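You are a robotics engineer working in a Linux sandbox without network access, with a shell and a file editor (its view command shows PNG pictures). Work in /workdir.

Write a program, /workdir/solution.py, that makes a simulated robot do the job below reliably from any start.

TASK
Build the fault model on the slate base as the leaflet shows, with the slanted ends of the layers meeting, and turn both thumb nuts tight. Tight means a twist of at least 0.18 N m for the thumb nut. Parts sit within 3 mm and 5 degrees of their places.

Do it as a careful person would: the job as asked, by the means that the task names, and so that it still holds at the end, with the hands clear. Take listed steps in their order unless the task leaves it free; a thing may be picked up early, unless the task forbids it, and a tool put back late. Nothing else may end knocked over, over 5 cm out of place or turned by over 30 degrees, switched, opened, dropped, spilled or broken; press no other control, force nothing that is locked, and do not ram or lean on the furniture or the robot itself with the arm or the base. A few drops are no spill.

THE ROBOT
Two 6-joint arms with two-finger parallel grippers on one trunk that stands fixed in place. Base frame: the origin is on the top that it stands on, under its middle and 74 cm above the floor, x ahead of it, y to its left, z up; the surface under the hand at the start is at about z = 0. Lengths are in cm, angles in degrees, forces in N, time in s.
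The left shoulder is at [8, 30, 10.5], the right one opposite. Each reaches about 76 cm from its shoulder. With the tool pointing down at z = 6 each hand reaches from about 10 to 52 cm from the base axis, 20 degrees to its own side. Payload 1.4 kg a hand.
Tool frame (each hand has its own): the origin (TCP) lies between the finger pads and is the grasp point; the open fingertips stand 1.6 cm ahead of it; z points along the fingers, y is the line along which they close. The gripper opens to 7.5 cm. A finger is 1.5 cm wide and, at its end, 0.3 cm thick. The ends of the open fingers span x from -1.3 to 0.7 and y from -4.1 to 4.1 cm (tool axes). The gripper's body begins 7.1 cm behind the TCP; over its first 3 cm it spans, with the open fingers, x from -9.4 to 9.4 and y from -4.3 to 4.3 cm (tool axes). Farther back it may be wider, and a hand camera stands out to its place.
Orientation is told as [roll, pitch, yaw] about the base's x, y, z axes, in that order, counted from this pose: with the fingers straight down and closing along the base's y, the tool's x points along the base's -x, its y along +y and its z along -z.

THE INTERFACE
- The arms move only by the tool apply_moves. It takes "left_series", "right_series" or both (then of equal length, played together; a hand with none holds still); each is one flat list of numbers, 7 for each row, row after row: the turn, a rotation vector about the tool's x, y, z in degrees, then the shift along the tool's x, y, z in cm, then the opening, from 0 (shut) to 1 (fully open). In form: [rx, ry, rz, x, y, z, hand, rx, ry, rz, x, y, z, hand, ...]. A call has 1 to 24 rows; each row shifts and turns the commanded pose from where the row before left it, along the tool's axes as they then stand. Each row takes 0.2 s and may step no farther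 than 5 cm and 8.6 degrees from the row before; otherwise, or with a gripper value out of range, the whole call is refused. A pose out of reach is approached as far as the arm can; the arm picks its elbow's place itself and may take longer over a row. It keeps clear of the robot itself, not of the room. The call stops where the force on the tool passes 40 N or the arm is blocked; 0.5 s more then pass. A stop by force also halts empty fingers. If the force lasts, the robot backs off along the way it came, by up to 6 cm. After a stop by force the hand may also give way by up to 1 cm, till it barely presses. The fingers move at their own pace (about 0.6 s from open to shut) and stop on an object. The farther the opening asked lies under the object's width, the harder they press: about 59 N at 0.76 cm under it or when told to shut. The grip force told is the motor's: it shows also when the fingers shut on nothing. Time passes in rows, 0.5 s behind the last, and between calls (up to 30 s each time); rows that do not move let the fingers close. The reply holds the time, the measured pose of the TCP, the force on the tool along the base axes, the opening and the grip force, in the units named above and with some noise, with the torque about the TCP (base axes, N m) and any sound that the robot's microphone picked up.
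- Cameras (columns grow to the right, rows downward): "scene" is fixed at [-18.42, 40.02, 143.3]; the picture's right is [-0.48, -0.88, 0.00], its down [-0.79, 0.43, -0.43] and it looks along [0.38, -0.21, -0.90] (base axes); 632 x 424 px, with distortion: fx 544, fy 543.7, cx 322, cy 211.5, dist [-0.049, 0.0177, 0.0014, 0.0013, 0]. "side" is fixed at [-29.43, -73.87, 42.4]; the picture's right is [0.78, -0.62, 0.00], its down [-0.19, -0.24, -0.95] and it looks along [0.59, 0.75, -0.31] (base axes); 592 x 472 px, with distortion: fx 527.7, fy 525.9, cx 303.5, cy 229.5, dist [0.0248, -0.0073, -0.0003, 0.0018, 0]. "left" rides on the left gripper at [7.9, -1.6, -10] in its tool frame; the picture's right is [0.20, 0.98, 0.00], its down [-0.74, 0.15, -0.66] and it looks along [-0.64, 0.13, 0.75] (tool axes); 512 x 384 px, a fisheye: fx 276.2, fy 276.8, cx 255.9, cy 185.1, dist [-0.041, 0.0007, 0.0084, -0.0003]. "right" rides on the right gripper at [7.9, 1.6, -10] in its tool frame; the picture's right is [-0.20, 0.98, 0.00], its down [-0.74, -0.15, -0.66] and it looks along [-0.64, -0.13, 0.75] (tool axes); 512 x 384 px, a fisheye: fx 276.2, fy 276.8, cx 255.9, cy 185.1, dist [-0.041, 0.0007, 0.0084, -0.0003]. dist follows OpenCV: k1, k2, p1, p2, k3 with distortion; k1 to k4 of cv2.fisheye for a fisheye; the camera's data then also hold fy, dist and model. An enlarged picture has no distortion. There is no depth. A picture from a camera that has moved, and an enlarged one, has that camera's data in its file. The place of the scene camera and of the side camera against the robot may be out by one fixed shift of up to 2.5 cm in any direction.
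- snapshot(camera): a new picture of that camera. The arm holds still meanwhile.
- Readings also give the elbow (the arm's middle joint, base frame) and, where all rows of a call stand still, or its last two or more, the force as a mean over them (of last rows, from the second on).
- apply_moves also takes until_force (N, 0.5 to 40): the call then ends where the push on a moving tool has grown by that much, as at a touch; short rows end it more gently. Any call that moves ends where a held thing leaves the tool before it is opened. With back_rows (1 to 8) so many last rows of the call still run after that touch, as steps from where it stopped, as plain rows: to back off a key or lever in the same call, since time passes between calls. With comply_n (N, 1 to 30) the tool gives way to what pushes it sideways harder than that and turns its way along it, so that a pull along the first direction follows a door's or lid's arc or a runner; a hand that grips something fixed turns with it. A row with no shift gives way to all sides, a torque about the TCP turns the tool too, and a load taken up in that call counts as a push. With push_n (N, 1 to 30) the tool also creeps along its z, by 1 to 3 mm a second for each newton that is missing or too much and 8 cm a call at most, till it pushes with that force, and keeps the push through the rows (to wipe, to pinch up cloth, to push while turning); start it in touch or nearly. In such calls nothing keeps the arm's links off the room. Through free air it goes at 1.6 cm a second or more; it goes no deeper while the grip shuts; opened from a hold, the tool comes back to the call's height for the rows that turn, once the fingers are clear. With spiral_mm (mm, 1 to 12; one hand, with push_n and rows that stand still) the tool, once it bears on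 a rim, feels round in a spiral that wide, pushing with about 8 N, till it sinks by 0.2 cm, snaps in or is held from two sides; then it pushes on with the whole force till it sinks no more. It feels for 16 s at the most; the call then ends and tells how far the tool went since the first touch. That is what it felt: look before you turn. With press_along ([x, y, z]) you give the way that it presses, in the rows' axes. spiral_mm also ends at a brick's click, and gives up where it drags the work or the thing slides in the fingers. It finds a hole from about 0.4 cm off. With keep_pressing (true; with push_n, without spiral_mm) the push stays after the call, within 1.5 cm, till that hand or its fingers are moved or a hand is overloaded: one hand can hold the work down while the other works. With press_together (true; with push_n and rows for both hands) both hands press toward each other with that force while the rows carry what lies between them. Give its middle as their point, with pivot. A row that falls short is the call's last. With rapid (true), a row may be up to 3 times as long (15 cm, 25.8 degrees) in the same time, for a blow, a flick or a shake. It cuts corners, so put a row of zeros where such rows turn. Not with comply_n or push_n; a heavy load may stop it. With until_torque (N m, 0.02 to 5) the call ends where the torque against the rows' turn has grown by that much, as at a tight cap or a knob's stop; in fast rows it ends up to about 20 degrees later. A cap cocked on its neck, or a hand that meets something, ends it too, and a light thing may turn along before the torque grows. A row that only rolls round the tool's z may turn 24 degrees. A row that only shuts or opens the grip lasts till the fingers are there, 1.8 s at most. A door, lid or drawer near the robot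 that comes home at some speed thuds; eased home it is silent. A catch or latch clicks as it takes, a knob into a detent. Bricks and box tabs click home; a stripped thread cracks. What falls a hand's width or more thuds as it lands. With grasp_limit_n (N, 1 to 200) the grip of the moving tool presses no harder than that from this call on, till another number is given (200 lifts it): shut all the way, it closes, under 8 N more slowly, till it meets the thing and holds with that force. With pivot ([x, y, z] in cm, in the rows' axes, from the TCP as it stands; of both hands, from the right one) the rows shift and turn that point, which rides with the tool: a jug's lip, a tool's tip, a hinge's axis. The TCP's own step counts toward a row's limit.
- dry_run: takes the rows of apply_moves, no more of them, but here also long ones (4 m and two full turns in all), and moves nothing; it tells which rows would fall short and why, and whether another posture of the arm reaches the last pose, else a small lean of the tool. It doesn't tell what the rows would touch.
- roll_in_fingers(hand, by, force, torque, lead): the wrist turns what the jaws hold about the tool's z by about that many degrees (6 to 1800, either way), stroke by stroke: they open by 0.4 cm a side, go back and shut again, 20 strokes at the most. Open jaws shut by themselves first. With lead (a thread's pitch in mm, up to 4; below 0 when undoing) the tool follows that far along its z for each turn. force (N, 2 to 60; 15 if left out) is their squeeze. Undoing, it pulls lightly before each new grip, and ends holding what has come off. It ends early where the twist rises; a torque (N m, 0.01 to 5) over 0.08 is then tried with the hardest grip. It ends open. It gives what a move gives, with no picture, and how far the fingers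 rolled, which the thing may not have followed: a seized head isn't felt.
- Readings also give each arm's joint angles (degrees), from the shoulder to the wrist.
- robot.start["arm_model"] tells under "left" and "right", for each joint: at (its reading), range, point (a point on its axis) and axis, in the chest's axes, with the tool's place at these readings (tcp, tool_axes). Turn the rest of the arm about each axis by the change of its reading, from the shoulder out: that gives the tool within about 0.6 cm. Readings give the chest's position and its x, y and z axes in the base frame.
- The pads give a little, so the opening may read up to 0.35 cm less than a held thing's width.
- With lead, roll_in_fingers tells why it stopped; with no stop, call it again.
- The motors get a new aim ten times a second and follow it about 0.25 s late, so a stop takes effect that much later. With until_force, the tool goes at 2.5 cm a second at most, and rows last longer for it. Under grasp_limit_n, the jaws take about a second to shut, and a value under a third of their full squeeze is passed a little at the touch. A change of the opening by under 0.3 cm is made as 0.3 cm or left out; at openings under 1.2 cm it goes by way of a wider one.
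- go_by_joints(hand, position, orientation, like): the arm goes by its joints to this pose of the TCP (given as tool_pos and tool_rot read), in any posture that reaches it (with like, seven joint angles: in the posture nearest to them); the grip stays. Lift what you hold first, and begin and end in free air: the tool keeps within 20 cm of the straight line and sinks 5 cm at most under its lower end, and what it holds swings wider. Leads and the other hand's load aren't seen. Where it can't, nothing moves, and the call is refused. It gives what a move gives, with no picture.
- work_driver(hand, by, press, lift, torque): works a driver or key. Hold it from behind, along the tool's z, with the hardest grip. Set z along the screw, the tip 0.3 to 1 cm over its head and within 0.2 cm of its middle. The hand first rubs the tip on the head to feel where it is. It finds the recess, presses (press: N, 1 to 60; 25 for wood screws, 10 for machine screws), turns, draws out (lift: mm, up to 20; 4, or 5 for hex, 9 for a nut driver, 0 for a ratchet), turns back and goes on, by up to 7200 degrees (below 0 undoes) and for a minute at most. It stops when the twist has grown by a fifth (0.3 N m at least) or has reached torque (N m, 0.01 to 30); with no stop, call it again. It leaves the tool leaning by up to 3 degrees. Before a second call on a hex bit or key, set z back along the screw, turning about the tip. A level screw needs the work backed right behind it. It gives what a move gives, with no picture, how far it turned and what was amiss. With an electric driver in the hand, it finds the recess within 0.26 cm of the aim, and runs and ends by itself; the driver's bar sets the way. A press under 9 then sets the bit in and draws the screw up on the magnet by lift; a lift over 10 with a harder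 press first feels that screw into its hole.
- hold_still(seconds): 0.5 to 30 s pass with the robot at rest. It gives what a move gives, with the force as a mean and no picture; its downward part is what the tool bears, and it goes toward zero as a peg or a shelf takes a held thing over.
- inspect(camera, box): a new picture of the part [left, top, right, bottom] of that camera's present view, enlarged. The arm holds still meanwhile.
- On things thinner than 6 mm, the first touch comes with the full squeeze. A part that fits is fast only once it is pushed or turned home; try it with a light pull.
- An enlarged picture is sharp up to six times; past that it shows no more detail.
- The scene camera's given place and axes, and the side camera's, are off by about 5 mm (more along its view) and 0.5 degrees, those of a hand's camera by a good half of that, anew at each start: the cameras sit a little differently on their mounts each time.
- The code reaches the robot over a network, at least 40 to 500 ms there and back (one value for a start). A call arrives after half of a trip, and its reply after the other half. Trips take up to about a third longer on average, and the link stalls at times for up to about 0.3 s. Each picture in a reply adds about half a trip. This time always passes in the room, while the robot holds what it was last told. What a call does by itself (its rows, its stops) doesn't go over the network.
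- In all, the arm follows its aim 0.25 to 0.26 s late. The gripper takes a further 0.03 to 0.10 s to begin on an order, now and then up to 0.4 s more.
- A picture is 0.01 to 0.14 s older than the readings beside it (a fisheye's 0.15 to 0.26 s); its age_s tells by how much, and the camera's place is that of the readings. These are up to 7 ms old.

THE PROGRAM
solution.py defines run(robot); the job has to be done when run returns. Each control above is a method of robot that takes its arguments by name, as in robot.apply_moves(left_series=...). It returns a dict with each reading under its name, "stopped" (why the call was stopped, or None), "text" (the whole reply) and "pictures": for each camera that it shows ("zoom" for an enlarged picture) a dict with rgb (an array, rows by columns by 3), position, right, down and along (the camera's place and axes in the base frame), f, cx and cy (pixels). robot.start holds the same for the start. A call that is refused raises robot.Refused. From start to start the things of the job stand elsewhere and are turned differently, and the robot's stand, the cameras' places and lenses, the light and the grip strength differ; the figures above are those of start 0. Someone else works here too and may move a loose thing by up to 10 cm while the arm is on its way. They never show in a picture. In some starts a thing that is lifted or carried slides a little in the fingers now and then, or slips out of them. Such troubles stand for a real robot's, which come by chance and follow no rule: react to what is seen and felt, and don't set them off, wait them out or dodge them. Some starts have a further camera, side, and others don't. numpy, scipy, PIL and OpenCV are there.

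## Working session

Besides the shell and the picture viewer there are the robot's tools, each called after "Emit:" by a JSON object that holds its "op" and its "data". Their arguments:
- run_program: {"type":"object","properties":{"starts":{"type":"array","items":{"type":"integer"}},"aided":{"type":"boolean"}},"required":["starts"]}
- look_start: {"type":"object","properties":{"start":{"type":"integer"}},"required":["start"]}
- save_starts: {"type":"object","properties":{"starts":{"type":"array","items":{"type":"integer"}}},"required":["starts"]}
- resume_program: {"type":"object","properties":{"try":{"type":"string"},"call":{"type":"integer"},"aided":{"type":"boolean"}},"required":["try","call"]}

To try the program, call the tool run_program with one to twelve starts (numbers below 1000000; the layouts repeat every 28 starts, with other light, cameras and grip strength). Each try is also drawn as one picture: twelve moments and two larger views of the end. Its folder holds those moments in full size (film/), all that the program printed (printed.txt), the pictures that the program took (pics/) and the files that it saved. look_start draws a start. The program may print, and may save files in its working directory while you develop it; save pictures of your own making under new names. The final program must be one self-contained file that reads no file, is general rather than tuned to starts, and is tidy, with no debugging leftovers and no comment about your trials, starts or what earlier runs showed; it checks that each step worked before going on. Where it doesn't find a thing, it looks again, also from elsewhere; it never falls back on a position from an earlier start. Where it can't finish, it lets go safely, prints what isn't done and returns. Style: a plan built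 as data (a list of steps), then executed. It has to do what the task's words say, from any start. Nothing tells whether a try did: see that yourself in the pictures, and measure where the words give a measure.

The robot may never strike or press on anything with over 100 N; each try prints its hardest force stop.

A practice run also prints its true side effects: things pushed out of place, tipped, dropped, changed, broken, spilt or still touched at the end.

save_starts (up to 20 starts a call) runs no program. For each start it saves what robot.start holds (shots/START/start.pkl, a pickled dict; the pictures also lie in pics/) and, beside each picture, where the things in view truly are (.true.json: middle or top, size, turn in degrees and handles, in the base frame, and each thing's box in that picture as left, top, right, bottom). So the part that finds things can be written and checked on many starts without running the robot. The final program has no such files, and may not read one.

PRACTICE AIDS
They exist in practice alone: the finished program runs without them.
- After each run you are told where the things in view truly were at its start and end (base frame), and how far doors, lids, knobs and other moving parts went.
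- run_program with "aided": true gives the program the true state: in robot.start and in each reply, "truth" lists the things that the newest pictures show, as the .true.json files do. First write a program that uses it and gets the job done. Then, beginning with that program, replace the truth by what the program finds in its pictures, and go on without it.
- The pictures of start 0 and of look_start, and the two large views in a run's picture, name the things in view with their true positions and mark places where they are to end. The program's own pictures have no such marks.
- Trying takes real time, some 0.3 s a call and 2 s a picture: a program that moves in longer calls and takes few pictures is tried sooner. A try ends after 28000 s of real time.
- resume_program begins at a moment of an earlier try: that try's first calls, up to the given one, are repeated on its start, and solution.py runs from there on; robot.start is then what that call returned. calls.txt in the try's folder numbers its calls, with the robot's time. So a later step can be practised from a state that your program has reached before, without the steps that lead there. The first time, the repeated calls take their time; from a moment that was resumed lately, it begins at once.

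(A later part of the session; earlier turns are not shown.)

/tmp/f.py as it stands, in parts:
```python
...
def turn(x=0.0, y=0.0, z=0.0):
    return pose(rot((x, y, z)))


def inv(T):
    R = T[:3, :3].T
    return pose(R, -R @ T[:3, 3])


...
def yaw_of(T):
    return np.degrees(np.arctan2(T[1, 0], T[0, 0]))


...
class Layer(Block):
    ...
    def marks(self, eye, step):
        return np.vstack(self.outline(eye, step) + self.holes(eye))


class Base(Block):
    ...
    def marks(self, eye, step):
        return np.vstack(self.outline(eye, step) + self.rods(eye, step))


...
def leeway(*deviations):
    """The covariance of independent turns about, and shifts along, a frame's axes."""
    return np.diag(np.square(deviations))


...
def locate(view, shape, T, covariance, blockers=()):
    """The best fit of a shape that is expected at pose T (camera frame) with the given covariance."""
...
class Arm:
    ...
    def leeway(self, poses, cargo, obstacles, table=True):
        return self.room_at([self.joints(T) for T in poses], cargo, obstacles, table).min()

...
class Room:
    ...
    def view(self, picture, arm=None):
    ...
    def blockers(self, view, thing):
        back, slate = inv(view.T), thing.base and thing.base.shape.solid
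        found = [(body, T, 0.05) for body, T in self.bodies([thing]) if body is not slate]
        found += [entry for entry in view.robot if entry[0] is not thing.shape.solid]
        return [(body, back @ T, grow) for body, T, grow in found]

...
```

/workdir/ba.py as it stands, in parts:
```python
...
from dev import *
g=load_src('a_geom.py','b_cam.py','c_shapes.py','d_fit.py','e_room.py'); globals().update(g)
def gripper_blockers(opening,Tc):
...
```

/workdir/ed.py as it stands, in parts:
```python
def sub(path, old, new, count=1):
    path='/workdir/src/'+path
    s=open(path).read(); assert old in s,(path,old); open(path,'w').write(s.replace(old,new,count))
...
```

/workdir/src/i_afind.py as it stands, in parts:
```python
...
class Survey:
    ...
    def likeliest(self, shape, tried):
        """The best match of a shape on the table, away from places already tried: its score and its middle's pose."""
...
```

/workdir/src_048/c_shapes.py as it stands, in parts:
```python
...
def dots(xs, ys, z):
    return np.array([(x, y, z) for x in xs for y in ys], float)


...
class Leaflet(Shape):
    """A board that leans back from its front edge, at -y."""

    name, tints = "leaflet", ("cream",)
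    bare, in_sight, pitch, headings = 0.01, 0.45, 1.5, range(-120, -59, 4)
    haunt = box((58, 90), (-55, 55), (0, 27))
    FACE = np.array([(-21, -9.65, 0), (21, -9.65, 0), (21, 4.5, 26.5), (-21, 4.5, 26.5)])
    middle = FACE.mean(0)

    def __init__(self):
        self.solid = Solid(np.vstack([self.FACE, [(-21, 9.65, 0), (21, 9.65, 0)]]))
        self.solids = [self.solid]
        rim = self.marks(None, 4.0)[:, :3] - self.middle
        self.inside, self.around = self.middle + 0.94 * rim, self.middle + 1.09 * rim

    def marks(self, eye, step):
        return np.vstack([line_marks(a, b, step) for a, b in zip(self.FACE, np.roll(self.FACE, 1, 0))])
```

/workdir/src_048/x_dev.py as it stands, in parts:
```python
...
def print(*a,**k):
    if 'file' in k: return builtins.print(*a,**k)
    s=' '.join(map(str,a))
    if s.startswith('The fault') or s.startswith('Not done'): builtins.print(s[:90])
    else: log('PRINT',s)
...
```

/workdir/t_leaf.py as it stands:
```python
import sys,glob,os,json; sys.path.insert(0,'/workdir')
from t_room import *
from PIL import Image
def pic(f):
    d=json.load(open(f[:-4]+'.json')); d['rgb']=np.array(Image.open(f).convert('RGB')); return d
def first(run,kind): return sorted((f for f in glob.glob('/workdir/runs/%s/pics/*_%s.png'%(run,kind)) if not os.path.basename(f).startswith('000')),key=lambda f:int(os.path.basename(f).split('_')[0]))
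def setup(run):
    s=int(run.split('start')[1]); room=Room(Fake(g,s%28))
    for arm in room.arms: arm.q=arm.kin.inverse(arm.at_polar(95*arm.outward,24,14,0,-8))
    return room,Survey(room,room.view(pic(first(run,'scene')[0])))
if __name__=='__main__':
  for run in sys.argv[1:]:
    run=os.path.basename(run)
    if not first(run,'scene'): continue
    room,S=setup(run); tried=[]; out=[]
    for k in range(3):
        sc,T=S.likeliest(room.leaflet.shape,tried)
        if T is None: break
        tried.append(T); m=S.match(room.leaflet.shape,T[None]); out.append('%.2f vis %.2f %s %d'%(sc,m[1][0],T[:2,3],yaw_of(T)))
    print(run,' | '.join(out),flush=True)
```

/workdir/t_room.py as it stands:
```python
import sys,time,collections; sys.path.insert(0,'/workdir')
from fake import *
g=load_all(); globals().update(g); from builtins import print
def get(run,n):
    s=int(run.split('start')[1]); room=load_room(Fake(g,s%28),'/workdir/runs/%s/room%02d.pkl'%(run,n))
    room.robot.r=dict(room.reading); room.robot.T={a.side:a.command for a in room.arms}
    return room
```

```bash
cd /workdir && cat > t_leaf3.py <<'E'
import sys,glob,os,json,time; sys.path.insert(0,'/workdir')
from t_leaf import *
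def truth(s):
    for f in glob.glob('/workdir/shots/%d/pics/*.true.json'%(s%28)):
        d=json.load(open(f))
        for t in d.get('things',d):
            if t['name']=='leaflet': return t
    return {'centre':(62,0,0),'yaw':-90}
L=Leaflet
face=L.FACE; mid=L.middle
grid=np.array([mid+u*(face[1]-face[0])/2+v*(face[3]-face[0])/2 for u in np.linspace(-0.85,0.85,9) for v in np.linspace(-0.85,0.85,6)])
for run in sys.argv[1:]:
    run=os.path.basename(run)
    if not first(run,'scene'): continue
    room,S=setup(run); t=truth(int(run.split('start')[1])); sh=room.leaflet.shape
    rim=sh.marks(None,4.0)[:,:3]-mid
    line=run
    S.like['max']=np.maximum(S.like['cream'],S.like['printed'])
    for name,tints,inside,around,ways in (('old',('cream',),mid+0.94*rim,mid+1.09*rim,(0,)),('max',('max',),mid+0.92*rim,mid+1.1*rim,(0,)),('pr',('printed',),mid+0.88*rim,mid+1.14*rim,(0,)),('prg',('printed',),grid,mid+1.12*rim,(0,))):
        sh.tints,sh.inside,sh.around=tints,inside,around
        sc,T=S.likeliest(sh,[]); view=S.view
        doubt = leeway(0.7, 0.7, 5, 1.5,1.5, 0.5)
        fit=max((locate(view,sh,inv(view.T)@T@turn(z=w),doubt,room.blockers(view,room.leaflet)) for w in ways),key=lambda f:f.score)
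        W=view.T@fit.T
        line+='  %s: %.2f fit %.2f %4.1f %3d'%(name,sc,fit.score,np.hypot(*(W[:2,3]-t['centre'][:2])),yaw_of(W)-t['yaw'])
    print(line,flush=True)
E
ls -d runs/04[2568]_* | OMP_NUM_THREADS=1 xargs -P 6 -n 4 python3 t_leaf3.py 2>&1 | sort | sed 's/_start/ /'
```

```text
042 196  old: 0.83 fit 0.94  1.7   0  max: 0.59 fit 0.95  1.7   0  pr: 0.69 fit 0.95  1.7   0  prg: 0.69 fit 0.94  1.7   0
042 197  old: 0.73 fit 0.76  4.3   0  max: 0.63 fit 0.76  4.0   1  pr: 0.71 fit 0.83  2.2   1  prg: 0.70 fit 0.82  2.2   1
042 198  old: 0.66 fit 0.85  1.2   2  max: 0.65 fit 0.85  1.2   2  pr: 0.70 fit 0.85  1.2   2  prg: 0.73 fit 0.86  1.1   2
042 199  old: 0.73 fit 0.91  0.9   0  max: 0.60 fit 0.90  1.7  -1  pr: 0.66 fit 0.90  1.7  -1  prg: 0.67 fit 0.90  1.7  -1
042 200  old: 0.55 fit 0.94  1.8   0  max: 0.59 fit 0.94  1.8   0  pr: 0.67 fit 0.94  1.8   0  prg: 0.71 fit 0.94  1.8   0
042 201  old: 0.81 fit 0.95 16.3  -8  max: 0.59 fit 0.96 16.3  -8  pr: 0.67 fit 0.96 16.3  -8  prg: 0.69 fit 0.95 16.3  -8
042 202  old: 0.63 fit 0.91  2.2   0  max: 0.65 fit 0.91  2.2   0  pr: 0.73 fit 0.91  2.2   0  prg: 0.77 fit 0.91  2.2   0
042 203  old: 0.56 fit 0.85  1.7   0  max: 0.59 fit 0.83  1.6   0  pr: 0.66 fit 0.83  1.6   0  prg: 0.74 fit 0.78  1.0   0
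042 204  old: 0.85 fit 0.97  0.7   0  max: 0.62 fit 0.97  0.7   0  pr: 0.80 fit 0.97  0.8   0  prg: 0.75 fit 0.97  0.8   0
042 205  old: 0.70 fit 0.88  1.0   0  max: 0.64 fit 0.89  1.1   0  pr: 0.68 fit 0.89  1.1   0  prg: 0.72 fit 0.88  1.0   0
042 206  old: 0.65 fit 0.91  2.1   0  max: 0.62 fit 0.80  2.6   0  pr: 0.69 fit 0.80  2.6   0  prg: 0.72 fit 0.81  2.6   0
042 207  old: 0.70 fit 0.96  1.4   0  max: 0.70 fit 0.96  1.4   0  pr: 0.70 fit 0.96  1.4   0  prg: 0.69 fit 0.96  1.4   0
045 208  old: 0.67 fit 0.86  2.0   0  max: 0.77 fit 0.86  2.0   0  pr: 0.67 fit 0.86  2.0   0  prg: 0.71 fit 0.86  2.0   0
045 209  old: 0.73 fit 0.97  1.0   0  max: 0.62 fit 0.97  1.0   0  pr: 0.69 fit 0.96  1.0   0  prg: 0.73 fit 0.97  1.0   0
045 210  old: 0.82 fit 0.97  0.3   0  max: 0.64 fit 0.97  0.3   0  pr: 0.70 fit 0.85  0.5   2  prg: 0.72 fit 0.85  0.5   2
045 211  old: 0.77 fit 0.98  0.2   0  max: 0.64 fit 0.98  0.2   0  pr: 0.71 fit 0.98  0.2   0  prg: 0.67 fit 0.98  0.2   0
045 212  old: 0.67 fit 0.86 11.5  -2  max: 0.64 fit 0.86 11.6  -2  pr: 0.71 fit 0.86 11.5  -2  prg: 0.75 fit 0.87 11.4  -2
045 213  old: 0.80 fit 0.94 12.7  -4  max: 0.64 fit 0.81 12.3  -6  pr: 0.73 fit 0.94 12.7  -4  prg: 0.71 fit 0.94 12.7  -4
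045 214  old: 0.74 fit 0.95 14.9   0  max: 0.63 fit 0.97 14.9   0  pr: 0.74 fit 0.97 14.9   0  prg: 0.71 fit 0.97 14.9   0
045 215  old: 0.64 fit 0.87  2.2   0  max: 0.69 fit 0.81  2.8   0  pr: 0.68 fit 0.78  1.2   0  prg: 0.73 fit 0.80  2.0   0
045 216  old: 0.79 fit 0.97  1.1   0  max: 0.62 fit 0.97  1.1   0  pr: 0.68 fit 0.97  1.1   0  prg: 0.73 fit 0.97  1.1   0
045 217  old: 0.74 fit 0.90  0.7   0  max: 0.63 fit 0.97  0.6   0  pr: 0.70 fit 0.97  0.6   0  prg: 0.74 fit 0.97  0.6   0
045 218  old: 0.76 fit 0.97  1.7   1  max: 0.71 fit 0.97  1.7   1  pr: 0.69 fit 0.97  1.7   1  prg: 0.69 fit 0.97  1.7   1
045 219  old: 0.73 fit 0.97  1.3   0  max: 0.57 fit 0.97  1.3   0  pr: 0.75 fit 0.97  1.3   0  prg: 0.75 fit 0.97  1.3   0
046 220  old: 0.72 fit 0.73  2.5   0  max: 0.68 fit 0.94  0.6  -1  pr: 0.70 fit 0.94  0.6  -1  prg: 0.71 fit 0.94  0.6  -1
046 221  old: 0.75 fit 0.97  0.5   0  max: 0.78 fit 0.97  0.5   0  pr: 0.63 fit 0.70  1.5   3  prg: 0.68 fit 0.97  0.5   0
046 222  old: 0.63 fit 0.84  0.6   0  max: 0.72 fit 0.84  0.7   2  pr: 0.67 fit 0.84  0.7   2  prg: 0.73 fit 0.84  0.7   2
046 223  old: 0.83 fit 0.97  1.4   0  max: 0.68 fit 0.97  1.4   0  pr: 0.68 fit 0.82  0.7   0  prg: 0.68 fit 0.97  1.4   0
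046 226  old: 0.69 fit 0.97  1.0   0  max: 0.70 fit 0.97  1.0   0  pr: 0.68 fit 0.97  1.0   0  prg: 0.68 fit 0.88  1.2   0
046 227  old: 0.68 fit 0.95  1.0   0  max: 0.65 fit 0.95  1.0   0  pr: 0.67 fit 0.95  1.0   0  prg: 0.65 fit 0.95  1.0   0
046 231  old: 0.66 fit 0.96  1.3   0  max: 0.53 fit 0.96  1.3   0  pr: 0.65 fit 0.96  1.3   0  prg: 0.69 fit 0.96  1.3   0
046 235  old: 0.79 fit 0.97  0.7   0  max: 0.72 fit 0.97  0.7   0  pr: 0.72 fit 0.97  0.7   0  prg: 0.69 fit 0.97  0.7   0
048 248  old: 0.86 fit 0.95  1.2   0  max: 0.68 fit 0.94  1.2   0  pr: 0.75 fit 0.94  1.2   0  prg: 0.75 fit 0.94  1.2   0
048 249  old: 0.62 fit 0.79  2.5   3  max: 0.74 fit 0.78  2.5   3  pr: 0.66 fit 0.79  2.5   3  prg: 0.71 fit 0.79  2.5   3
048 250  old: 0.71 fit 0.93  0.7   0  max: 0.65 fit 0.93  0.7   0  pr: 0.71 fit 0.93  0.7   0  prg: 0.70 fit 0.93  0.7   0
048 251  old: 0.75 fit 0.86  2.4   0  max: 0.58 fit 0.86  2.4   0  pr: 0.66 fit 0.86  2.4   0  prg: 0.73 fit 0.86  2.4   0
048 252  old: 0.80 fit 0.97  0.6   0  max: 0.68 fit 0.97  0.6   0  pr: 0.73 fit 0.97  0.6   0  prg: 0.71 fit 0.97  0.6   0
048 253  old: 0.78 fit 0.89  2.5   0  max: 0.65 fit 0.87  2.3   0  pr: 0.75 fit 0.97  2.3   0  prg: 0.75 fit 0.97  2.3   0
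048 254  old: 0.54 fit 0.90  2.5   0  max: 0.70 fit 0.90  2.5   0  pr: 0.61 fit 0.90  2.5   0  prg: 0.68 fit 0.90  2.5   0
048 255  old: 0.63 fit 0.89  1.6   0  max: 0.67 fit 0.89  1.5   0  pr: 0.68 fit 0.89  1.6   0  prg: 0.70 fit 0.89  1.6   0
048 256  old: 0.68 fit 0.83  0.8   1  max: 0.62 fit 0.85  0.9   1  pr: 0.66 fit 0.97  1.1   0  prg: 0.65 fit 0.96  1.0   0
048 257  old: 0.71 fit 0.86 15.6  -9  max: 0.61 fit 0.81 15.8  -6  pr: 0.67 fit 0.85 15.7  -9  prg: 0.71 fit 0.91 15.8  -8
048 258  old: 0.67 fit 0.94  0.6   0  max: 0.66 fit 0.94  0.6   0  pr: 0.75 fit 0.60 100.4   8  prg: 0.74 fit 0.94  0.6   0
048 259  old: 0.43 fit 0.74 103.6   2  max: 0.60 fit 0.81  1.2   0  pr: 0.67 fit 0.81  1.2   0  prg: 0.75 fit 0.81  1.2   0
```

```bash
cd /workdir && python3 - <<'E'
from ed import *
sub('c_shapes.py','''    """A board that leans back from its front edge, at -y."""

    name, tints = "leaflet", ("cream",)
''','''    """A printed board that leans back from its front edge, at -y."""

    name, tints, proof = "leaflet", ("printed",), 0.68
''')
sub('c_shapes.py','''        rim = self.marks(None, 4.0)[:, :3] - self.middle
        self.inside, self.around = self.middle + 0.94 * rim, self.middle + 1.09 * rim
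''','''        shares = dots(np.linspace(0.075, 0.925, 9), np.linspace(0.075, 0.925, 6), 0)[:, :2]
        self.inside = self.FACE[0] + shares @ (self.FACE[[1, 3]] - self.FACE[0])
        self.around = self.middle + 1.12 * (self.marks(None, 4.0)[:, :3] - self.middle)
''')
E
ls -d runs/048_start25[789] runs/046_start231 | xargs -P 4 -n 1 python3 t_leaf.py; cat src/j_skills.py
```

```text
048_start258 0.74 vis 1.00 [60.  8.] -96 | 0.56 vis 1.00 [58.5 -1. ] -100 | 0.56 vis 1.00 [61.5 15.5] -104
046_start231 0.69 vis 1.00 [ 60. -16.] -76 | 0.56 vis 1.00 [ 66. -10.] -100 | 0.56 vis 0.84 [22.5 74. ] -84
048_start259 0.75 vis 1.00 [ 63. -16.] -84 | 0.53 vis 0.57 [31.5 74. ] -76 | 0.51 vis 1.00 [64.5 -4. ] -119
048_start257 0.71 vis 1.00 [64.5 14. ] -108 | 0.57 vis 1.00 [66.  21.5] -108 | 0.53 vis 1.00 [58.5 20. ] -100
# ---------------------------------------------------------------- taking and putting down

LIFT = 4.5
HOVER = INNER_TOP + 1.5
IN_FINGERS = leeway(1.5, 3, 1.5, 0.4, 0.2, 0.3)
DRAG_DEPTH, DRAG_LAG = 1.1, 2.5


def raised(T, height):
    """A tool's pose, moved upward as steeply as it can go between its own fingers."""
    way = UP - T[2, 1] * T[:3, 1]
    return shift(*way * height / np.linalg.norm(way)) @ T


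def lifted(arm, low):
    """The pose from which a hand goes down to a low one; None if it is out of reach."""
    poses = (arm.eased(raised(low, LIFT), most=12, spare=spare) for spare in (SPARE + 4, SPARE))
    return next((T for T in poses if T is not None), None)


def off_table(T, aperture):
    """A tool's pose, raised if the hand would touch the table."""
    return shift(z=max(0.0, 0.05 - (moved(T, hand_balls(aperture)) @ (0, 0, 1, -1)).min())) @ T


def on_rods(arm, seat, grasp, height, most=14.0):
    """The tool's pose that holds a thing's underside at a height, right over a seat."""
    at = shift(z=height - seat[2, 3]) @ seat
    return arm.eased(at @ grasp, at[:3, 3], most)


def way_out(room, arm, thing, T, grasp):
    """The poses by which a hand lifts a thing from pose T: level and straight off a rod, if it hangs on one."""
    if not room.on_a_rod(thing.shape, T):
        return [lifted(arm, T @ grasp)]
    heights = np.linspace(T[2, 3] + 0.3, HOVER, 2 + int((HOVER - T[2, 3]) / 2))
    return [on_rods(arm, flat(*T[:2, 3], yaw_of(T)), grasp, height) for height in heights]


def can_take(room, arm, thing, T, grasp, spare):
    """The jaws' aperture with which an arm can take a thing at pose T, or put it there; else None.

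    It needs spare degrees in the joints, and a fifth of that in cm all round.
    """
    low = off_table(T @ grasp, thing.shape.apertures[0]) if thing is arm.load else T @ grasp
    high = lifted(arm, low) if abs(low[2, 1]) < 0.85 and arm.margin(low) >= SPARE + spare else None
    if high is None or gap(low, T @ grasp)[0] > 1 or any(P is None for P in way_out(room, arm, thing, T, grasp)):
        return None
    poses, obstacles = [low, blend(low, high, 0.4), high], room.fixtures + room.bodies([thing])
    for aperture in thing.shape.apertures + (() if lies_flat(T) else (thing.shape.width + 0.9,)):
        if (gap(off_table(low, aperture), low)[0] < 0.01
                and arm.leeway(poses, hand_balls(aperture), obstacles, False) > 0.2 * spare):
            return aperture if arm.allows(poses, spare < 3) else None
    return None


def approach(room, arm, thing, above, aperture):
    """Go to a pose above a thing and make sure of its place."""
    park(room.other(arm))
    arm.aperture = aperture
    arm.travel(above)
    view = room.snapshot(arm)
    found = room.refind(view, thing)
    room.learn_from(view, [thing])
    if room.missing():
        Survey(room, view).run([thing] if found else [])
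    if not (found and thing.spot):
        raise Trouble("the %s is not as it seemed" % thing.name)


def go_down(arm, low, press=0.0):
    """Go straight down to a pose; one where something is in the way isn't tried again."""
    try:
        arm.line(raised(low, 0.5))
        arm.settle(raised(low, 0.5), 0.22, 0.22)
        arm.line(shift(z=-press) @ low)
        if arm.tool[2, 3] > low[2, 3] + 0.6 - press:
            raise Trouble("something is in the way of the %s hand" % arm.side)
    except Trouble:
        arm.refuse(arm.joints(low))
        raise


def grip(arm, thing, grasp):
    """Shut the fingers that stand round a thing."""
    arm.settle(thing.T @ grasp, 0.25, 0.13)
    arm.set_jaws(0.0)
    if abs(arm.opening - thing.shape.width) > 0.5:
        thing.tumble(thing.centre)
        raise Trouble("the fingers missed the %s" % thing.name)
    arm.grasp = grasp @ shift(*(inv(thing.T @ grasp) @ arm.tool)[:3, 3] * (1, 0, 1))
    arm.load, thing.spot = thing, None


def pick(room, arm, thing, grasp, aperture):
    """Take a thing and lift it; False if a close look shows that this grasp won't do."""
    approach(room, arm, thing, lifted(arm, thing.T @ grasp), aperture)
    aperture, T = can_take(room, arm, thing, thing.T, grasp, -0.7), thing.T
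    if not aperture:
        return False
    arm.aperture = min(arm.aperture, aperture)
    arm.line(lifted(arm, T @ grasp))
    go_down(arm, T @ grasp)
    grip(arm, thing, grasp)
    for P in way_out(room, arm, thing, T, grasp):
        arm.line(P)
    check_load(room, room.snapshot(arm))
    note_grasp(arm, grasp)  # dev
    return True


def check_load(room, view):
    if not room.see_load(view, IN_FINGERS):
        raise Trouble("the %s lies badly in the fingers" % view.arm.load.name)


def space_round(room, thing, T):
    return clearance(moved(T, thing.shape.balls), room.fixtures + room.bodies([thing])).min()


def release(room, arm, T, aperture):
    """Carry the load to a pose on the table, and open the fingers; gives the tool's pose there."""
    thing, low = arm.load, off_table(T @ arm.grasp, aperture)
    log("   release raised by", round(gap(low, T @ arm.grasp)[0], 2))  # dev
    arm.travel(lifted(arm, low))
    glance(room, arm)
    if space_round(room, thing, T) < 0.4 or not can_take(room, arm, thing, T, arm.grasp, -1.0):
        raise Trouble("the place for the %s is no longer free" % thing.name)
    go_down(arm, low, 0.1)
    arm.set_jaws(aperture)
    arm.load, thing.spot = None, Spot(room.estimate, T, 0.4, 2.0)
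    return low


def put_down(room, arm, T, aperture):
    arm.line(lifted(arm, release(room, arm, T, aperture)))


def holds(room, thing, grasps, T, spare, arms=None):
    """The ways (arm, grasp, aperture) to hold a thing at pose T, in the order of the grasps."""
    for grasp, arm in itertools.product(grasps, arms or room.arms):
        aperture = can_take(room, arm, thing, T, grasp, spare)
        if aperture:
            yield arm, grasp, aperture


def resting_places(room, thing, now, ways, spare):
    """Free poses on the table for a thing, those on its way to the base first, each with a way to put it there."""
    start, goal = apply(now, thing.shape.middle), room.base.centre
    grid = dots(np.arange(12, 50, 3.0), np.arange(-60, 61, 3.0), 0)
    grid = grid[room.table.height(grid) < -4]
    space = clearance(np.c_[grid + UP, np.zeros(len(grid))], room.fixtures + room.bodies([thing]))
    cost = np.linalg.norm(grid - start, axis=1) + np.linalg.norm(grid - goal, axis=1) - 5 * np.minimum(space, 8)
    for k in np.argsort(cost):
        for swivel in (0, 25, -25, 50, -50, 75, -75, 100, -100, 130, -130, 160, -160) if space[k] > 4 else ():
            T = flat(*grid[k, :2], yaw_of(now) + swivel) @ shift(-thing.shape.middle[0])
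            near = [way for way in ways if way[0].margin(T @ way[1]) > SPARE + spare]
            if near and space_round(room, thing, T) > 1.5:
                yield T, (way for arm, grasp, _ in near for way in holds(room, thing, [grasp], T, spare, [arm]))


def set_down(room, arm):
    """Put whatever a hand holds on a free place on the table: flat if it can, else as it hangs in the fingers."""
    thing = arm.load
    overhang = apply(inv(arm.grasp), thing.shape.solid.corners)[:, 2].max() - FINGER_REACH
    as_it_hangs = grasp_pose(thing.shape.middle[0], max(overhang, 0.3), 0)
    for grasp, spare in ((arm.grasp, 6.0), (arm.grasp, 2.0), (as_it_hangs, 2.0)):
        for T, ways in resting_places(room, thing, arm.tool @ inv(grasp), [(arm, grasp, None)], spare):
            for _, arm.grasp, aperture in ways:
                put_down(room, arm, T, aperture)
                if grasp is as_it_hangs:
                    thing.tumble(thing.centre)
                return
    raise Trouble("there is no place to put the %s down" % thing.name)


def bring(room, thing, arm, grasps, spare):
    """Put a thing down where an arm can take it with one of some grasps, or nearer to that; whether a hand could."""
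    carrying = thing.shape.carrying_grasps()
    ways = list(itertools.islice(holds(room, thing, carrying, thing.T, spare), 12))

    def final(T, room_to_spare):
        return any(holds(room, thing, grasps[:3], T, room_to_spare, [arm]))

    def halfway(T, room_to_spare):
        return abs(T[1, 3]) < 15 and T[0, 3] < 35 and any(holds(room, thing, carrying[:4], T, room_to_spare, [arm]))

    for suits, there in ((final, 8.0), (final, 5.0), (halfway, 5.0), (halfway, 3.0)) if ways else ():
        for T, carriers in resting_places(room, thing, thing.T, ways, there - 1):
            for carrier, grasp, aperture in carriers if suits(T, there) else ():
                log("  bring", thing.name, carrier.side, suits.__name__, spare, there, thing.centre, round(yaw_of(thing.T)), "->", T[:2, 3], round(yaw_of(T)))  # dev
                if pick(room, carrier, thing, grasp, can_take(room, carrier, thing, thing.T, grasp, spare)):
                    put_down(room, carrier, T, aperture)
                return True
    return False


def slides(room, thing):
    """Level shifts that bring a thing no nearer to anything and end where a hand can take it; each with that pose."""
    shape, now, centre, others = thing.shape, thing.T, thing.centre, room.fixtures + room.bodies([thing])

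    def spaces(shifts):
        balls = np.vstack([moved(shift(*d) @ now, shape.balls) for d in shifts])
        return np.array([clearance(balls, [body]).min() for body in others])

    tight, edge = np.minimum(spaces([0 * UP]) - 0.25, 0.3), max(room.table.height(centre), 0) + 2
    for distance, heading in itertools.product((6, 4, 9, 13), (90, -90, 0, 180, 45, -45, 135, -135)):
        slide = apply(turn(z=yaw_of(now) + heading), (distance, 0, 0))
        goal = flat(*(centre + slide)[:2], yaw_of(now)) @ shift(-shape.middle[0])
        if (room.table.height(centre + slide) < edge and space_round(room, thing, goal) > 0.5
                and (spaces(np.linspace(0, slide, 3 * distance)) > tight).all()
                and any(holds(room, thing, shape.carrying_grasps(), goal, 3.0))):
            yield slide, goal


def drag_paths(room, thing):
    """Ways to slide a thing with the fingertips pressed on it: the arm, its path and the thing's last pose."""
    above = thing.centre + np.arange(0, 9, 0.05)[:, None] * UP
    top = above[np.argmax(thing.shape.solid.height(apply(inv(thing.T), above)) > 0)]
    others, fall = room.fixtures + room.bodies([thing]), (top[2] - thing.shape.top) * UP

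    def free(arm, path):
        touching = [shift(z=DRAG_DEPTH) @ T for T in path]
        return (min(map(arm.margin, path + touching + [lifted(arm, T) for T in (touching[0], touching[-1])])) >= SPARE
                and arm.leeway(touching, hand_balls(0.0), others, False) > 0.5 and arm.allows(path, True))

    ways = itertools.product((0, 20, -20), (0, 20, -20, 40), range(0, 360, 20), room.arms)
    starts = [(arm, shift(*top) @ turn(z=facing) @ turn(x=sway) @ grasp_pose(0, -DRAG_DEPTH - abs(lean) / 80, lean))
              for sway, lean, facing, arm in ways]
    starts = [(arm, start) for arm, start in starts if arm.margin(start) > SPARE + 2 and free(arm, [start])]
    for slide, goal in slides(room, thing) if starts and not room.on_a_rod(thing.shape, thing.T) else ():
        shares = [*np.linspace(0, 1, 6), 1 + DRAG_LAG / np.linalg.norm(slide)]
        for arm, start in starts:
            path = [shift(*t * slide - min(t, 1) * fall) @ start for t in shares]
            if free(arm, path):
                yield arm, path, goal


def drag(room, thing):
    """Slide a thing to where a hand can take it; whether there was a way to. The jaws shut away from the rods."""
    for arm, path, goal in drag_paths(room, thing):
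        log("  drag", thing.name, arm.side, (path[-2] - path[0])[:3, 3], rotvec(path[0][:3, :3] @ DOWN))  # dev
        planned = thing.centre
        park(arm)
        approach(room, arm, thing, lifted(arm, shift(z=DRAG_DEPTH) @ path[0]), 0.0)
        if np.linalg.norm(thing.centre - planned) < 1:
            arm.follow(resample([arm.tool, *shift(*thing.centre - planned) @ path], 1.0, 3.0))
            if lies_flat(thing.T):
                thing.spot = Spot(room.estimate, shift(*(arm.tool - path[-2])[:2, 3]) @ goal, 1.2, 6.0)
            else:
                thing.tumble(arm.tool[:3, 3])
            arm.line(arm.eased(shift(z=LIFT) @ arm.tool))
            log("   dragged", arm.tool[:3, 3], true_of(room, thing))  # dev
        return True
    return False


def make_room(room, thing):
    """Put a thing's close neighbour elsewhere; whether a hand could."""
    body = [(thing.shape.solid, thing.T)]
    for other in room.layers + room.nuts:
        if other.spot and other is not thing and clearance(moved(other.T, other.shape.balls), body).min() < 1.3:
            for arm, grasp, aperture in holds(room, other, other.shape.carrying_grasps(), other.T, 2.0):
                log("  make room", other.name)  # dev
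                if pick(room, arm, other, grasp, aperture):
                    set_down(room, arm)
                return True
    return False


def take(room, thing, arm, grasps):
    """Get a thing into a hand with one of some grasps, or else one move nearer to that; whether it is in the hand."""
    tightest = 2.0 if lies_flat(thing.T) else 0.0
    for spare in (4.0, 2.0, 0.0):
        for _, grasp, aperture in holds(room, thing, grasps, thing.T, spare, [arm]):
            return pick(room, arm, thing, grasp, aperture)
        if bring(room, thing, arm, grasps, spare) or (spare == tightest and drag(room, thing)):
            return False
    if not make_room(room, thing):
        thing.forget()
        raise Trouble("the %s is out of reach" % thing.name)
    return False


def turn_over(room, thing, favourite):
    """Stand a thing that lies upside down on end, swing the open hand over it, take it anew and lay it down."""
    shape, middle, aperture = thing.shape, thing.shape.middle[0], thing.shape.apertures[0]
    first, second = grasp_pose(middle + 0.45, 0.35, -41), grasp_pose(middle, 0.35, 49, -1)
    on_end = shift(middle, 0, shape.solid.corners[:, 0].max()) @ turn(y=90)
    over = shift(z=shape.top) @ turn(x=180)

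    def swing(T, grasp):
        return [T @ on_end @ blend(grasp, over @ second, t) for t in np.linspace(0, 1, 16)]

    def suits(arm, T, spare):
        return (all(can_take(room, arm, thing, T @ on_end, grasp, spare) for grasp in (first, over @ second))
                and min(map(arm.margin, swing(T, first))) > SPARE + spare and arm.allows(swing(T, first))
                and arm.leeway(swing(T, first), hand_balls(aperture), room.fixtures + room.bodies([thing]), False) > 1)

    def grasps(arm):
        return [first] if shape.has_ends else all_round(arm, thing, first)

    arms = [favourite, room.other(favourite)]
    arms.sort(key=lambda arm: not any(holds(room, thing, grasps(arm), thing.T, 4.0, [arm])))
    places = ((arm, T) for arm in arms for spare in (5.0, 2.0)
              for T, _ in resting_places(room, thing, thing.T, [(arm, on_end @ first, None)], spare)
              if suits(arm, T, spare))
    arm, T = next(places, (None, None))
    if not arm:
        raise Trouble("there is no room to turn the %s over" % thing.name)
    log("  turn over", thing.name, arm.side, T[:2, 3], round(yaw_of(T)))  # dev
    if take(room, thing, arm, grasps(arm)):
        arm.grasp = arm.grasp if shape.has_ends else turn(z=-yaw_of(arm.grasp)) @ arm.grasp
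        release(room, arm, T @ on_end, aperture)
        thing.shape, thing.spot = shape.turned_over(), Spot(room.estimate, T @ on_end @ over, 0.4, 2.0)
        thing.tumbled_at = thing.centre
        arm.follow(swing(T, arm.grasp))
        grip(arm, thing, second)
        arm.line(lifted(arm, arm.tool))
        check_load(room, room.snapshot(arm))
        note_grasp(arm, second)  # dev
        set_down(room, arm)


def all_round(arm, thing, grasp):
    """A grasp of a round thing from every side, from that of the arm first."""
    facing = arm.polar(thing.T)[0] + 180 - yaw_of(thing.T)
    return [turn(z=facing + angle) @ grasp for angle in sorted(range(-180, 180, 15), key=abs)]


def fetch(room, thing, arm, grasps):
    """Get a thing into a hand with one of some grasps, moving it or turning it over first where that is needed."""
    for _ in range(12):
        if thing.shape.upside_down:
            turn_over(room, thing, arm)
        elif take(room, thing, arm, grasps):
            return
        find(room, thing)
        if thing.base:
            break
    raise Trouble("the %s wasn't taken" % thing.name)
```

```bash
cd /workdir && cat src/g_arm.py
```

```text
# ---------------------------------------------------------------- moving an arm

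SPARE = 1.5
SHORT = "out of reach"


class Trouble(Exception):
    """Something did not go as planned."""


def resample(path, step, swivel):
    """Poses along a path, step cm or swivel degrees apart, and closer at its start, bends and end."""
    moves = np.array([offset(A, B) for A, B in zip(path, path[1:])]) / np.repeat((swivel, step), 3)
    ways = moves / (np.linalg.norm(moves, axis=1, keepdims=True) + 1e-6)
    bends = np.r_[0, np.linalg.norm(np.diff(ways, axis=0), axis=1), 0]
    lengths = np.linalg.norm(moves.reshape(-1, 2, 3), axis=2).max(1) + 0.6 * (bends[1:] + bends[:-1])
    lengths = np.cumsum(np.r_[0, lengths + 1e-6])
    paces = np.ones(max(1, math.ceil(lengths[-1])))
    if len(paces) > 2:
        paces = np.r_[0.5, paces[1:], 0.5]
    places = np.interp(np.cumsum(paces) / paces.sum() * lengths[-1], lengths, np.arange(len(path)))
    return [blend(path[k], path[k + 1], t - k) for t in places for k in [min(int(t), len(path) - 2)]]


class Arm:
    """One arm. Its poses are true poses in the table's frame unless they are called commands."""

    def __init__(self, room, side):
        start = room.robot.start
        self.room, self.side = room, side
        self.kin = Kinematics(start["arm_model"][side], np.array(start["chest position"]))
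        self.outward = 1.0 if side == "left" else -1.0
        self.command, self.adrift = tool_pose(start, side), True
        self.q, self.play = self.kin.inverse(self.command), 0.0
        self.model = self.new_model()
        self.aperture = FULL_OPENING
        self.trim = np.zeros(3)
        self.load = self.grasp = None
        self.refused = np.zeros((0, 6))

    def new_model(self):
        return ArmModel(self.room.estimate, self.kin, self.kin.inverse(tool_pose(self.room.robot.start, self.side)))

    @property
    def tool(self):
        return self.model.tool(self.q, self.play)

    @property
    def opening(self):
        return self.room.reading[self.side + "_opening"]

    def update(self, swings=()):
        """Take the new reading; the foot's play lies on the side that it last came from."""
        q = self.kin.inverse(tool_pose(self.room.reading, self.side))
        if q is None:
            q = self.kin.joints(self.room.reading[self.side + "_joint angles"])
        far = [swing for swing in (self.q[0], *swings) if abs(swing - q[0]) > 0.8]
        self.play = np.sign(q[0] - far[-1]) if far else np.clip(self.play + (q[0] - self.q[0]) / 0.13, -1, 1)
        self.q = q

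    # What the arm can reach

    def joints(self, T):
        if T is None:
            return None
        q = self.kin.inverse(inv(self.model.stand()) @ T)
        return None if q is None else q - self.model.errors()[0]

    def margin(self, T):
        """Degrees to spare in the joints as they are read, and in the true elbow."""
        read = self.kin.margin(self.joints(T))
        true = self.kin.inverse(T) if read > 0 else None
        return min(read, -1.0 if true is None else true[2] + 74)

    def eased(self, T, pivot=None, most=30.0, spare=SPARE):
        """T, leant outward about a pivot as little as the joints demand; None if that doesn't help."""
        if self.margin(T) >= spare:
            return T
        pivot = T[:3, 3] if pivot is None else pivot
        axis = np.cross(pivot - self.kin.foot, UP)

        def leant(angle):
            return about(pivot, np.r_[axis * angle / np.linalg.norm(axis), 0, 0, 0]) @ T

        low, high = 0.0, next((a for a in np.linspace(0, most, 5)[1:] if self.margin(leant(a)) >= spare), None)
        if high is None:
            return None
        while high - low > 0.1:
            half = (low + high) / 2
            low, high = (low, half) if self.margin(leant(half)) >= spare else (half, high)
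        return leant(high)

    def balls(self):
        links = link_balls(self.kin, self.model.stand() @ self.kin.frames(self.q + self.model.errors()[0]))
        return np.vstack([links, moved(self.tool, hand_balls(self.opening))])

    def cargo(self):
        """Balls in the tool's frame for the hand and what it holds."""
        if self.load is None:
            return hand_balls(self.aperture)
        return np.vstack([hand_balls(self.opening), moved(inv(self.grasp), self.load.shape.balls)])

    def room_at(self, postures, cargo, obstacles, table=True):
        """How far the arm and a cargo keep off everything, in each of some postures."""
        frames = self.model.stand() @ self.kin.frames(np.array(postures) + self.model.errors()[0])
        links, hand = link_balls(self.kin, frames), moved(frames[:, 5] @ self.kin.home, cargo)
        upper = links[:, None, 1:4] - (0, 0, 0, 0.7)
        own = np.linalg.norm(hand[:, :, None, :3] - upper[..., :3], axis=3) - hand[:, :, 3:] - upper[..., 3]
        balls = np.concatenate([links[:, 3:], hand], 1).reshape(-1, 4)
        least = np.minimum(clearance(balls, obstacles), balls[:, 2] - balls[:, 3] if table else 99)
        return np.minimum(least.reshape(len(frames), -1).min(1), own.min((1, 2)))

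    def refuse(self, posture):
        self.refused = np.vstack([self.refused, posture])

    def guard_at(self, postures):
        """How far some postures keep off the robot's guarded space, and off those that are refused."""
        frames = self.kin.frames(np.array(postures))
        hand = moved(frames[:, 5] @ self.kin.home, hand_balls(FULL_OPENING))
        balls = np.concatenate([link_balls(self.kin, frames)[:, 5:], hand], 1)
        outside = clearance(balls.reshape(-1, 4), self.room.guarded).reshape(len(frames), -1).min(1)
        return outside, self.span(np.array(postures)[:, None], self.refused).min(1, initial=99) - 3

    def leeway(self, poses, cargo, obstacles, table=True):
        return self.room_at([self.joints(T) for T in poses], cargo, obstacles, table).min()

    def allows(self, poses, ask=False):
        """Whether the robot, which keeps clear of itself, goes to some poses; it may be asked about doubtful ones."""
        outside, untried = self.guard_at([self.joints(T) for T in poses])
        if untried.min() < 0 or outside.min() < (-2.5 if ask else 2):
            return False
        for T in itertools.compress(poses, outside < 2):
            way = [self.command, *self.kin.forward(np.linspace(self.q, self.model.motor_joints(T), 12))]
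            series = [float(value) for A, B in zip(way, way[1:]) for value in (*offset(A, B), 1)]
            if "no clear posture" in self.room.robot.dry_run(**{self.side + "_series": series})["text"]:
                return False
        return True

    # Finding a way

    def polar(self, T):
        """Bearing, radius and height about the arm's foot."""
        x, y = T[:2, 3] - self.kin.foot[:2]
        return math.degrees(math.atan2(y, x)), math.hypot(x, y), T[2, 3]

    def at_polar(self, bearing, radius, height, heading=0.0, lean=0.0, sway=0.0):
        return (flat(*self.kin.foot[:2], bearing) @ flat(radius, 0, heading, height)
                @ turn(y=lean) @ turn(x=sway) @ pose(DOWN))

    def poses(self, postures):
        return self.model.stand() @ self.kin.forward(np.array(postures) + self.model.errors()[0])

    @staticmethod
    def span(a, b):
        """About how far the hand goes between two postures."""
        return np.linalg.norm((b - a) * (0.7, 0.6, 0.6, 0.4, 0.35, 0.22), axis=-1)

    def route(self, goal, margin, wary):
        """Postures on a free way to a pose, low if a thing is carried; near its ends it may be as tight as they are."""
        cargo, obstacles = self.cargo(), self.room.obstacles(self)
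        ends = [self.joints(self.tool), self.joints(goal)]
        if self.kin.margin(ends[1]) < 0:
            raise Trouble("the %s arm can't reach a pose" % self.side)
        ends = np.array([self.q if ends[0] is None else ends[0], ends[1]])

        def spaces(postures):
            outside, untried = self.guard_at(postures)
            return np.c_[self.room_at(postures, cargo, obstacles), outside - wary, untried]

        tight, height = spaces(ends) - 0.15, max(self.tool[2, 3], goal[2, 3], 8.0) + (0 if self.load else 15)
        for wide, slope, rise, effort in ((margin + 1, 0.3, 3, 100), (margin, 0.15, 5, 200), (margin, 0.1, 14, 400),
                                          (margin / 2, 0.05, 99, 1500)):
            def blocked(a, b):
                """None for a free move, else the postures up to where it is free."""
                postures = np.linspace(a, b, 2 + int(self.span(a, b) / 1.2))
                need = np.minimum((tight + slope * self.span(postures[:, None], ends)[..., None]).min(1), wide)
                clear = (spaces(postures) >= need).all(1) & (self.poses(postures)[:, 2, 3] < height + rise)
                return None if clear.all() else postures[:np.argmin(clear)]

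            way = self.explore(ends, blocked, effort)
            if way:
                return self.shorten(way, blocked)
        raise Trouble("the %s arm has no free way" % self.side)

    def posture_near(self, ends, rng):
        """A posture by chance near the straight way between two; often one with the hand only shifted."""
        q = ends[0] + rng.choice([0, 1, rng.uniform()]) * (ends[1] - ends[0])
        spread, near = rng.choice([8, 16, 30]), None
        if rng.uniform() < 0.6:
            near = self.joints(self.eased(shift(*rng.normal(0, spread / 3, 3)) @ self.poses(q)))
        if near is None:
            near = q + rng.normal(0, spread, 6) * (1, 1, 1, 1, 0.6, 1.3)
        low, high = self.kin.limits[:, 0] + 2 * SPARE, self.kin.limits[:, 1] - 2 * SPARE
        low[[2, 4]], high[4] = (-55, -50), 50
        return np.clip(near, low, high)

    def explore(self, ends, blocked, effort):
        """Grow a tree of free moves from either end till the two meet."""
        rng = np.random.default_rng(0)
        trees = [[[end]] for end in ends]

        def grow(tree, aim):
            way = tree[int(np.argmin(self.span(np.array([way[-1] for way in tree]), aim)))]
            part = blocked(way[-1], aim)
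            if part is None or len(part) > 2:
                tree.append(way + [aim if part is None else part[-2]])
            return part is None

        if grow(trees[0], ends[1]):
            return trees[0][-1]
        for k in range(effort):
            mine, other = trees[k % 2], trees[1 - k % 2]
            count = len(mine)
            grow(mine, self.posture_near(ends, rng))
            if len(mine) > count and grow(other, mine[-1][-1]):
                return trees[0][-1] + trees[1][-1][-2::-1]
        return None

    @staticmethod
    def shorten(way, blocked):
        """Cut corners again and again, and leave out those that aren't needed."""
        for share in (0.5, 0.25) * 4:
            cut = way[:1]
            for corner, after in zip(way[1:], way[2:]):
                pair = [corner + share * (end - corner) for end in (cut[-1], after)]
                if blocked(cut[-1], after) is not None:
                    cut += pair if blocked(*pair) is None else [corner]
            way = cut + way[-1:]
        return way

    # Moving

    def rows(self, poses):
        """Rows for apply_moves, each with the command and the foot's angle that it leads to."""
        out, last = [], self.command
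        for T in poses:
            q = self.model.motor_joints(T)
            if q is None:
                raise Trouble("the %s arm is too short for a move" % self.side)
            q = np.clip(q, self.kin.limits[:, 0] + 0.3, self.kin.limits[:, 1] - 0.3)
            first, aim = last, shift(*self.trim) @ self.kin.forward(q)
            distance, angle = gap(first, aim)
            n = max(1, math.ceil(max(distance / 4.9, angle / 8.5)))
            for k in range(1, n + 1):
                command = blend(first, aim, k / n)
                out.append(([*map(float, offset(last, command)), self.aperture / FULL_OPENING], command, q[0]))
                last = command
        return out

    def heed(self, reply, command, swings=()):
        """Take in the reply to a move toward a command; returns why it was stopped, or None."""
        stopped = reply["stopped"] or (SHORT if SHORT in reply["text"] else None)
        self.room.reading, self.command = reply, command
        if stopped:
            self.command, self.trim = tool_pose(reply, self.side), np.zeros(3)
        for arm in self.room.arms:
            arm.update(swings if arm is self and not stopped else ())
            arm.adrift |= bool(stopped)
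        note_move(self, reply, stopped)  # dev
        if "meet the robot" in reply["text"] or "leant on" in reply["text"]:
            self.refuse(self.q)
        if "leant on" in reply["text"]:
            raise Trouble("the %s arm touched something" % self.side)
        return stopped

    def send(self, rows, **options):
        """Play rows; returns why they were stopped, or None."""
        for k in range(0, len(rows), 24):
            series, commands, swings = zip(*rows[k:k + 24])
            options[self.side + "_series"] = sum(series, [])
            stopped = self.heed(self.room.robot.apply_moves(**options), commands[-1], swings)
            if stopped:
                return stopped
        return None

    def anchor(self):
        """Name the commanded pose outright. Rows count from it, and after a stop it is only roughly known."""
        robot = self.room.robot
        angles = Rotation.from_matrix(self.command[:3, :3] @ DOWN).as_euler("xyz", degrees=True)
        try:
            reply = robot.go_by_joints(hand=self.side, position=self.command[:3, 3].tolist(),
                                       orientation=angles.tolist(), like=self.room.reading[self.side + "_joint angles"])
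        except robot.Refused:
            log("   anchor refused", traceback.format_exc()[-200:])  # dev
            return
        log("   anchor", self.side, round(reply["time_s"] - self.room.reading["time_s"], 1), offset(tool_pose(self.room.reading, self.side), tool_pose(reply, self.side)))  # dev
        self.adrift = False
        if self.heed(reply, self.command):
            raise Trouble("the %s arm was stopped" % self.side)

    def follow(self, poses, **options):
        stopped = self.send(self.rows(poses), **options)
        if stopped and (stopped != SHORT or gap(self.tool, poses[-1])[0] > 0.7):
            raise Trouble("the %s arm was stopped: %s" % (self.side, stopped))

    def travel(self, goal, margin=2.0):
        """Go to a pose by a free way; where the robot won't follow that, by one that keeps farther off it."""
        self.trim = np.zeros(3)
        for wary in (0.5, 2.5, 5.0):
            if self.adrift:
                self.anchor()
            way = self.route(goal, margin, wary)
            postures = np.vstack([np.linspace(a, b, 2 + int(self.span(a, b) / 1.5)) for a, b in zip(way, way[1:])])
            path = resample(self.poses(postures), 3.2 if self.load else 4.2, 7.5)
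            stopped = self.send(self.rows(path))
            if stopped != SHORT:
                break
        if stopped:
            raise Trouble("the %s arm was stopped: %s" % (self.side, stopped))

    def line(self, goal, step=2.0):
        if goal is None:
            raise Trouble("the %s arm can't reach a pose" % self.side)
        start = self.tool
        n = math.ceil(max(gap(start, goal)[0] / 1.5, 1))
        self.follow(resample([blend(start, goal, k / n) for k in range(n + 1)], step, 3 * step))

    def settle(self, goal, across=0.06, upward=0.15, tries=5):
        """Trim the command till the tool has truly arrived, in spite of the joints' friction."""
        for _ in range(tries):
            miss = goal[:3, 3] - self.tool[:3, 3]
            if np.hypot(*miss[:2]) < across and abs(miss[2]) < upward:
                break
            if np.linalg.norm(miss) > 0.9: log("   miss", self.side, miss, goal[:3, 3], self.q, self.kin.inverse(self.command), self.room.reading[self.side + "_force"])  # dev
            if np.linalg.norm(miss) > 1.5:
                self.adrift = True
                raise Trouble("the %s hand is held up" % self.side)
            self.trim = np.clip(self.trim + 0.8 * miss, -0.7, 0.7)
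            self.follow([goal])

    def jaw_row(self, aperture):
        self.aperture = aperture
        return [([0.0] * 6 + [aperture / FULL_OPENING], self.command, self.q[0])]

    def set_jaws(self, aperture, **options):
        return self.send(self.jaw_row(aperture), **options)
```

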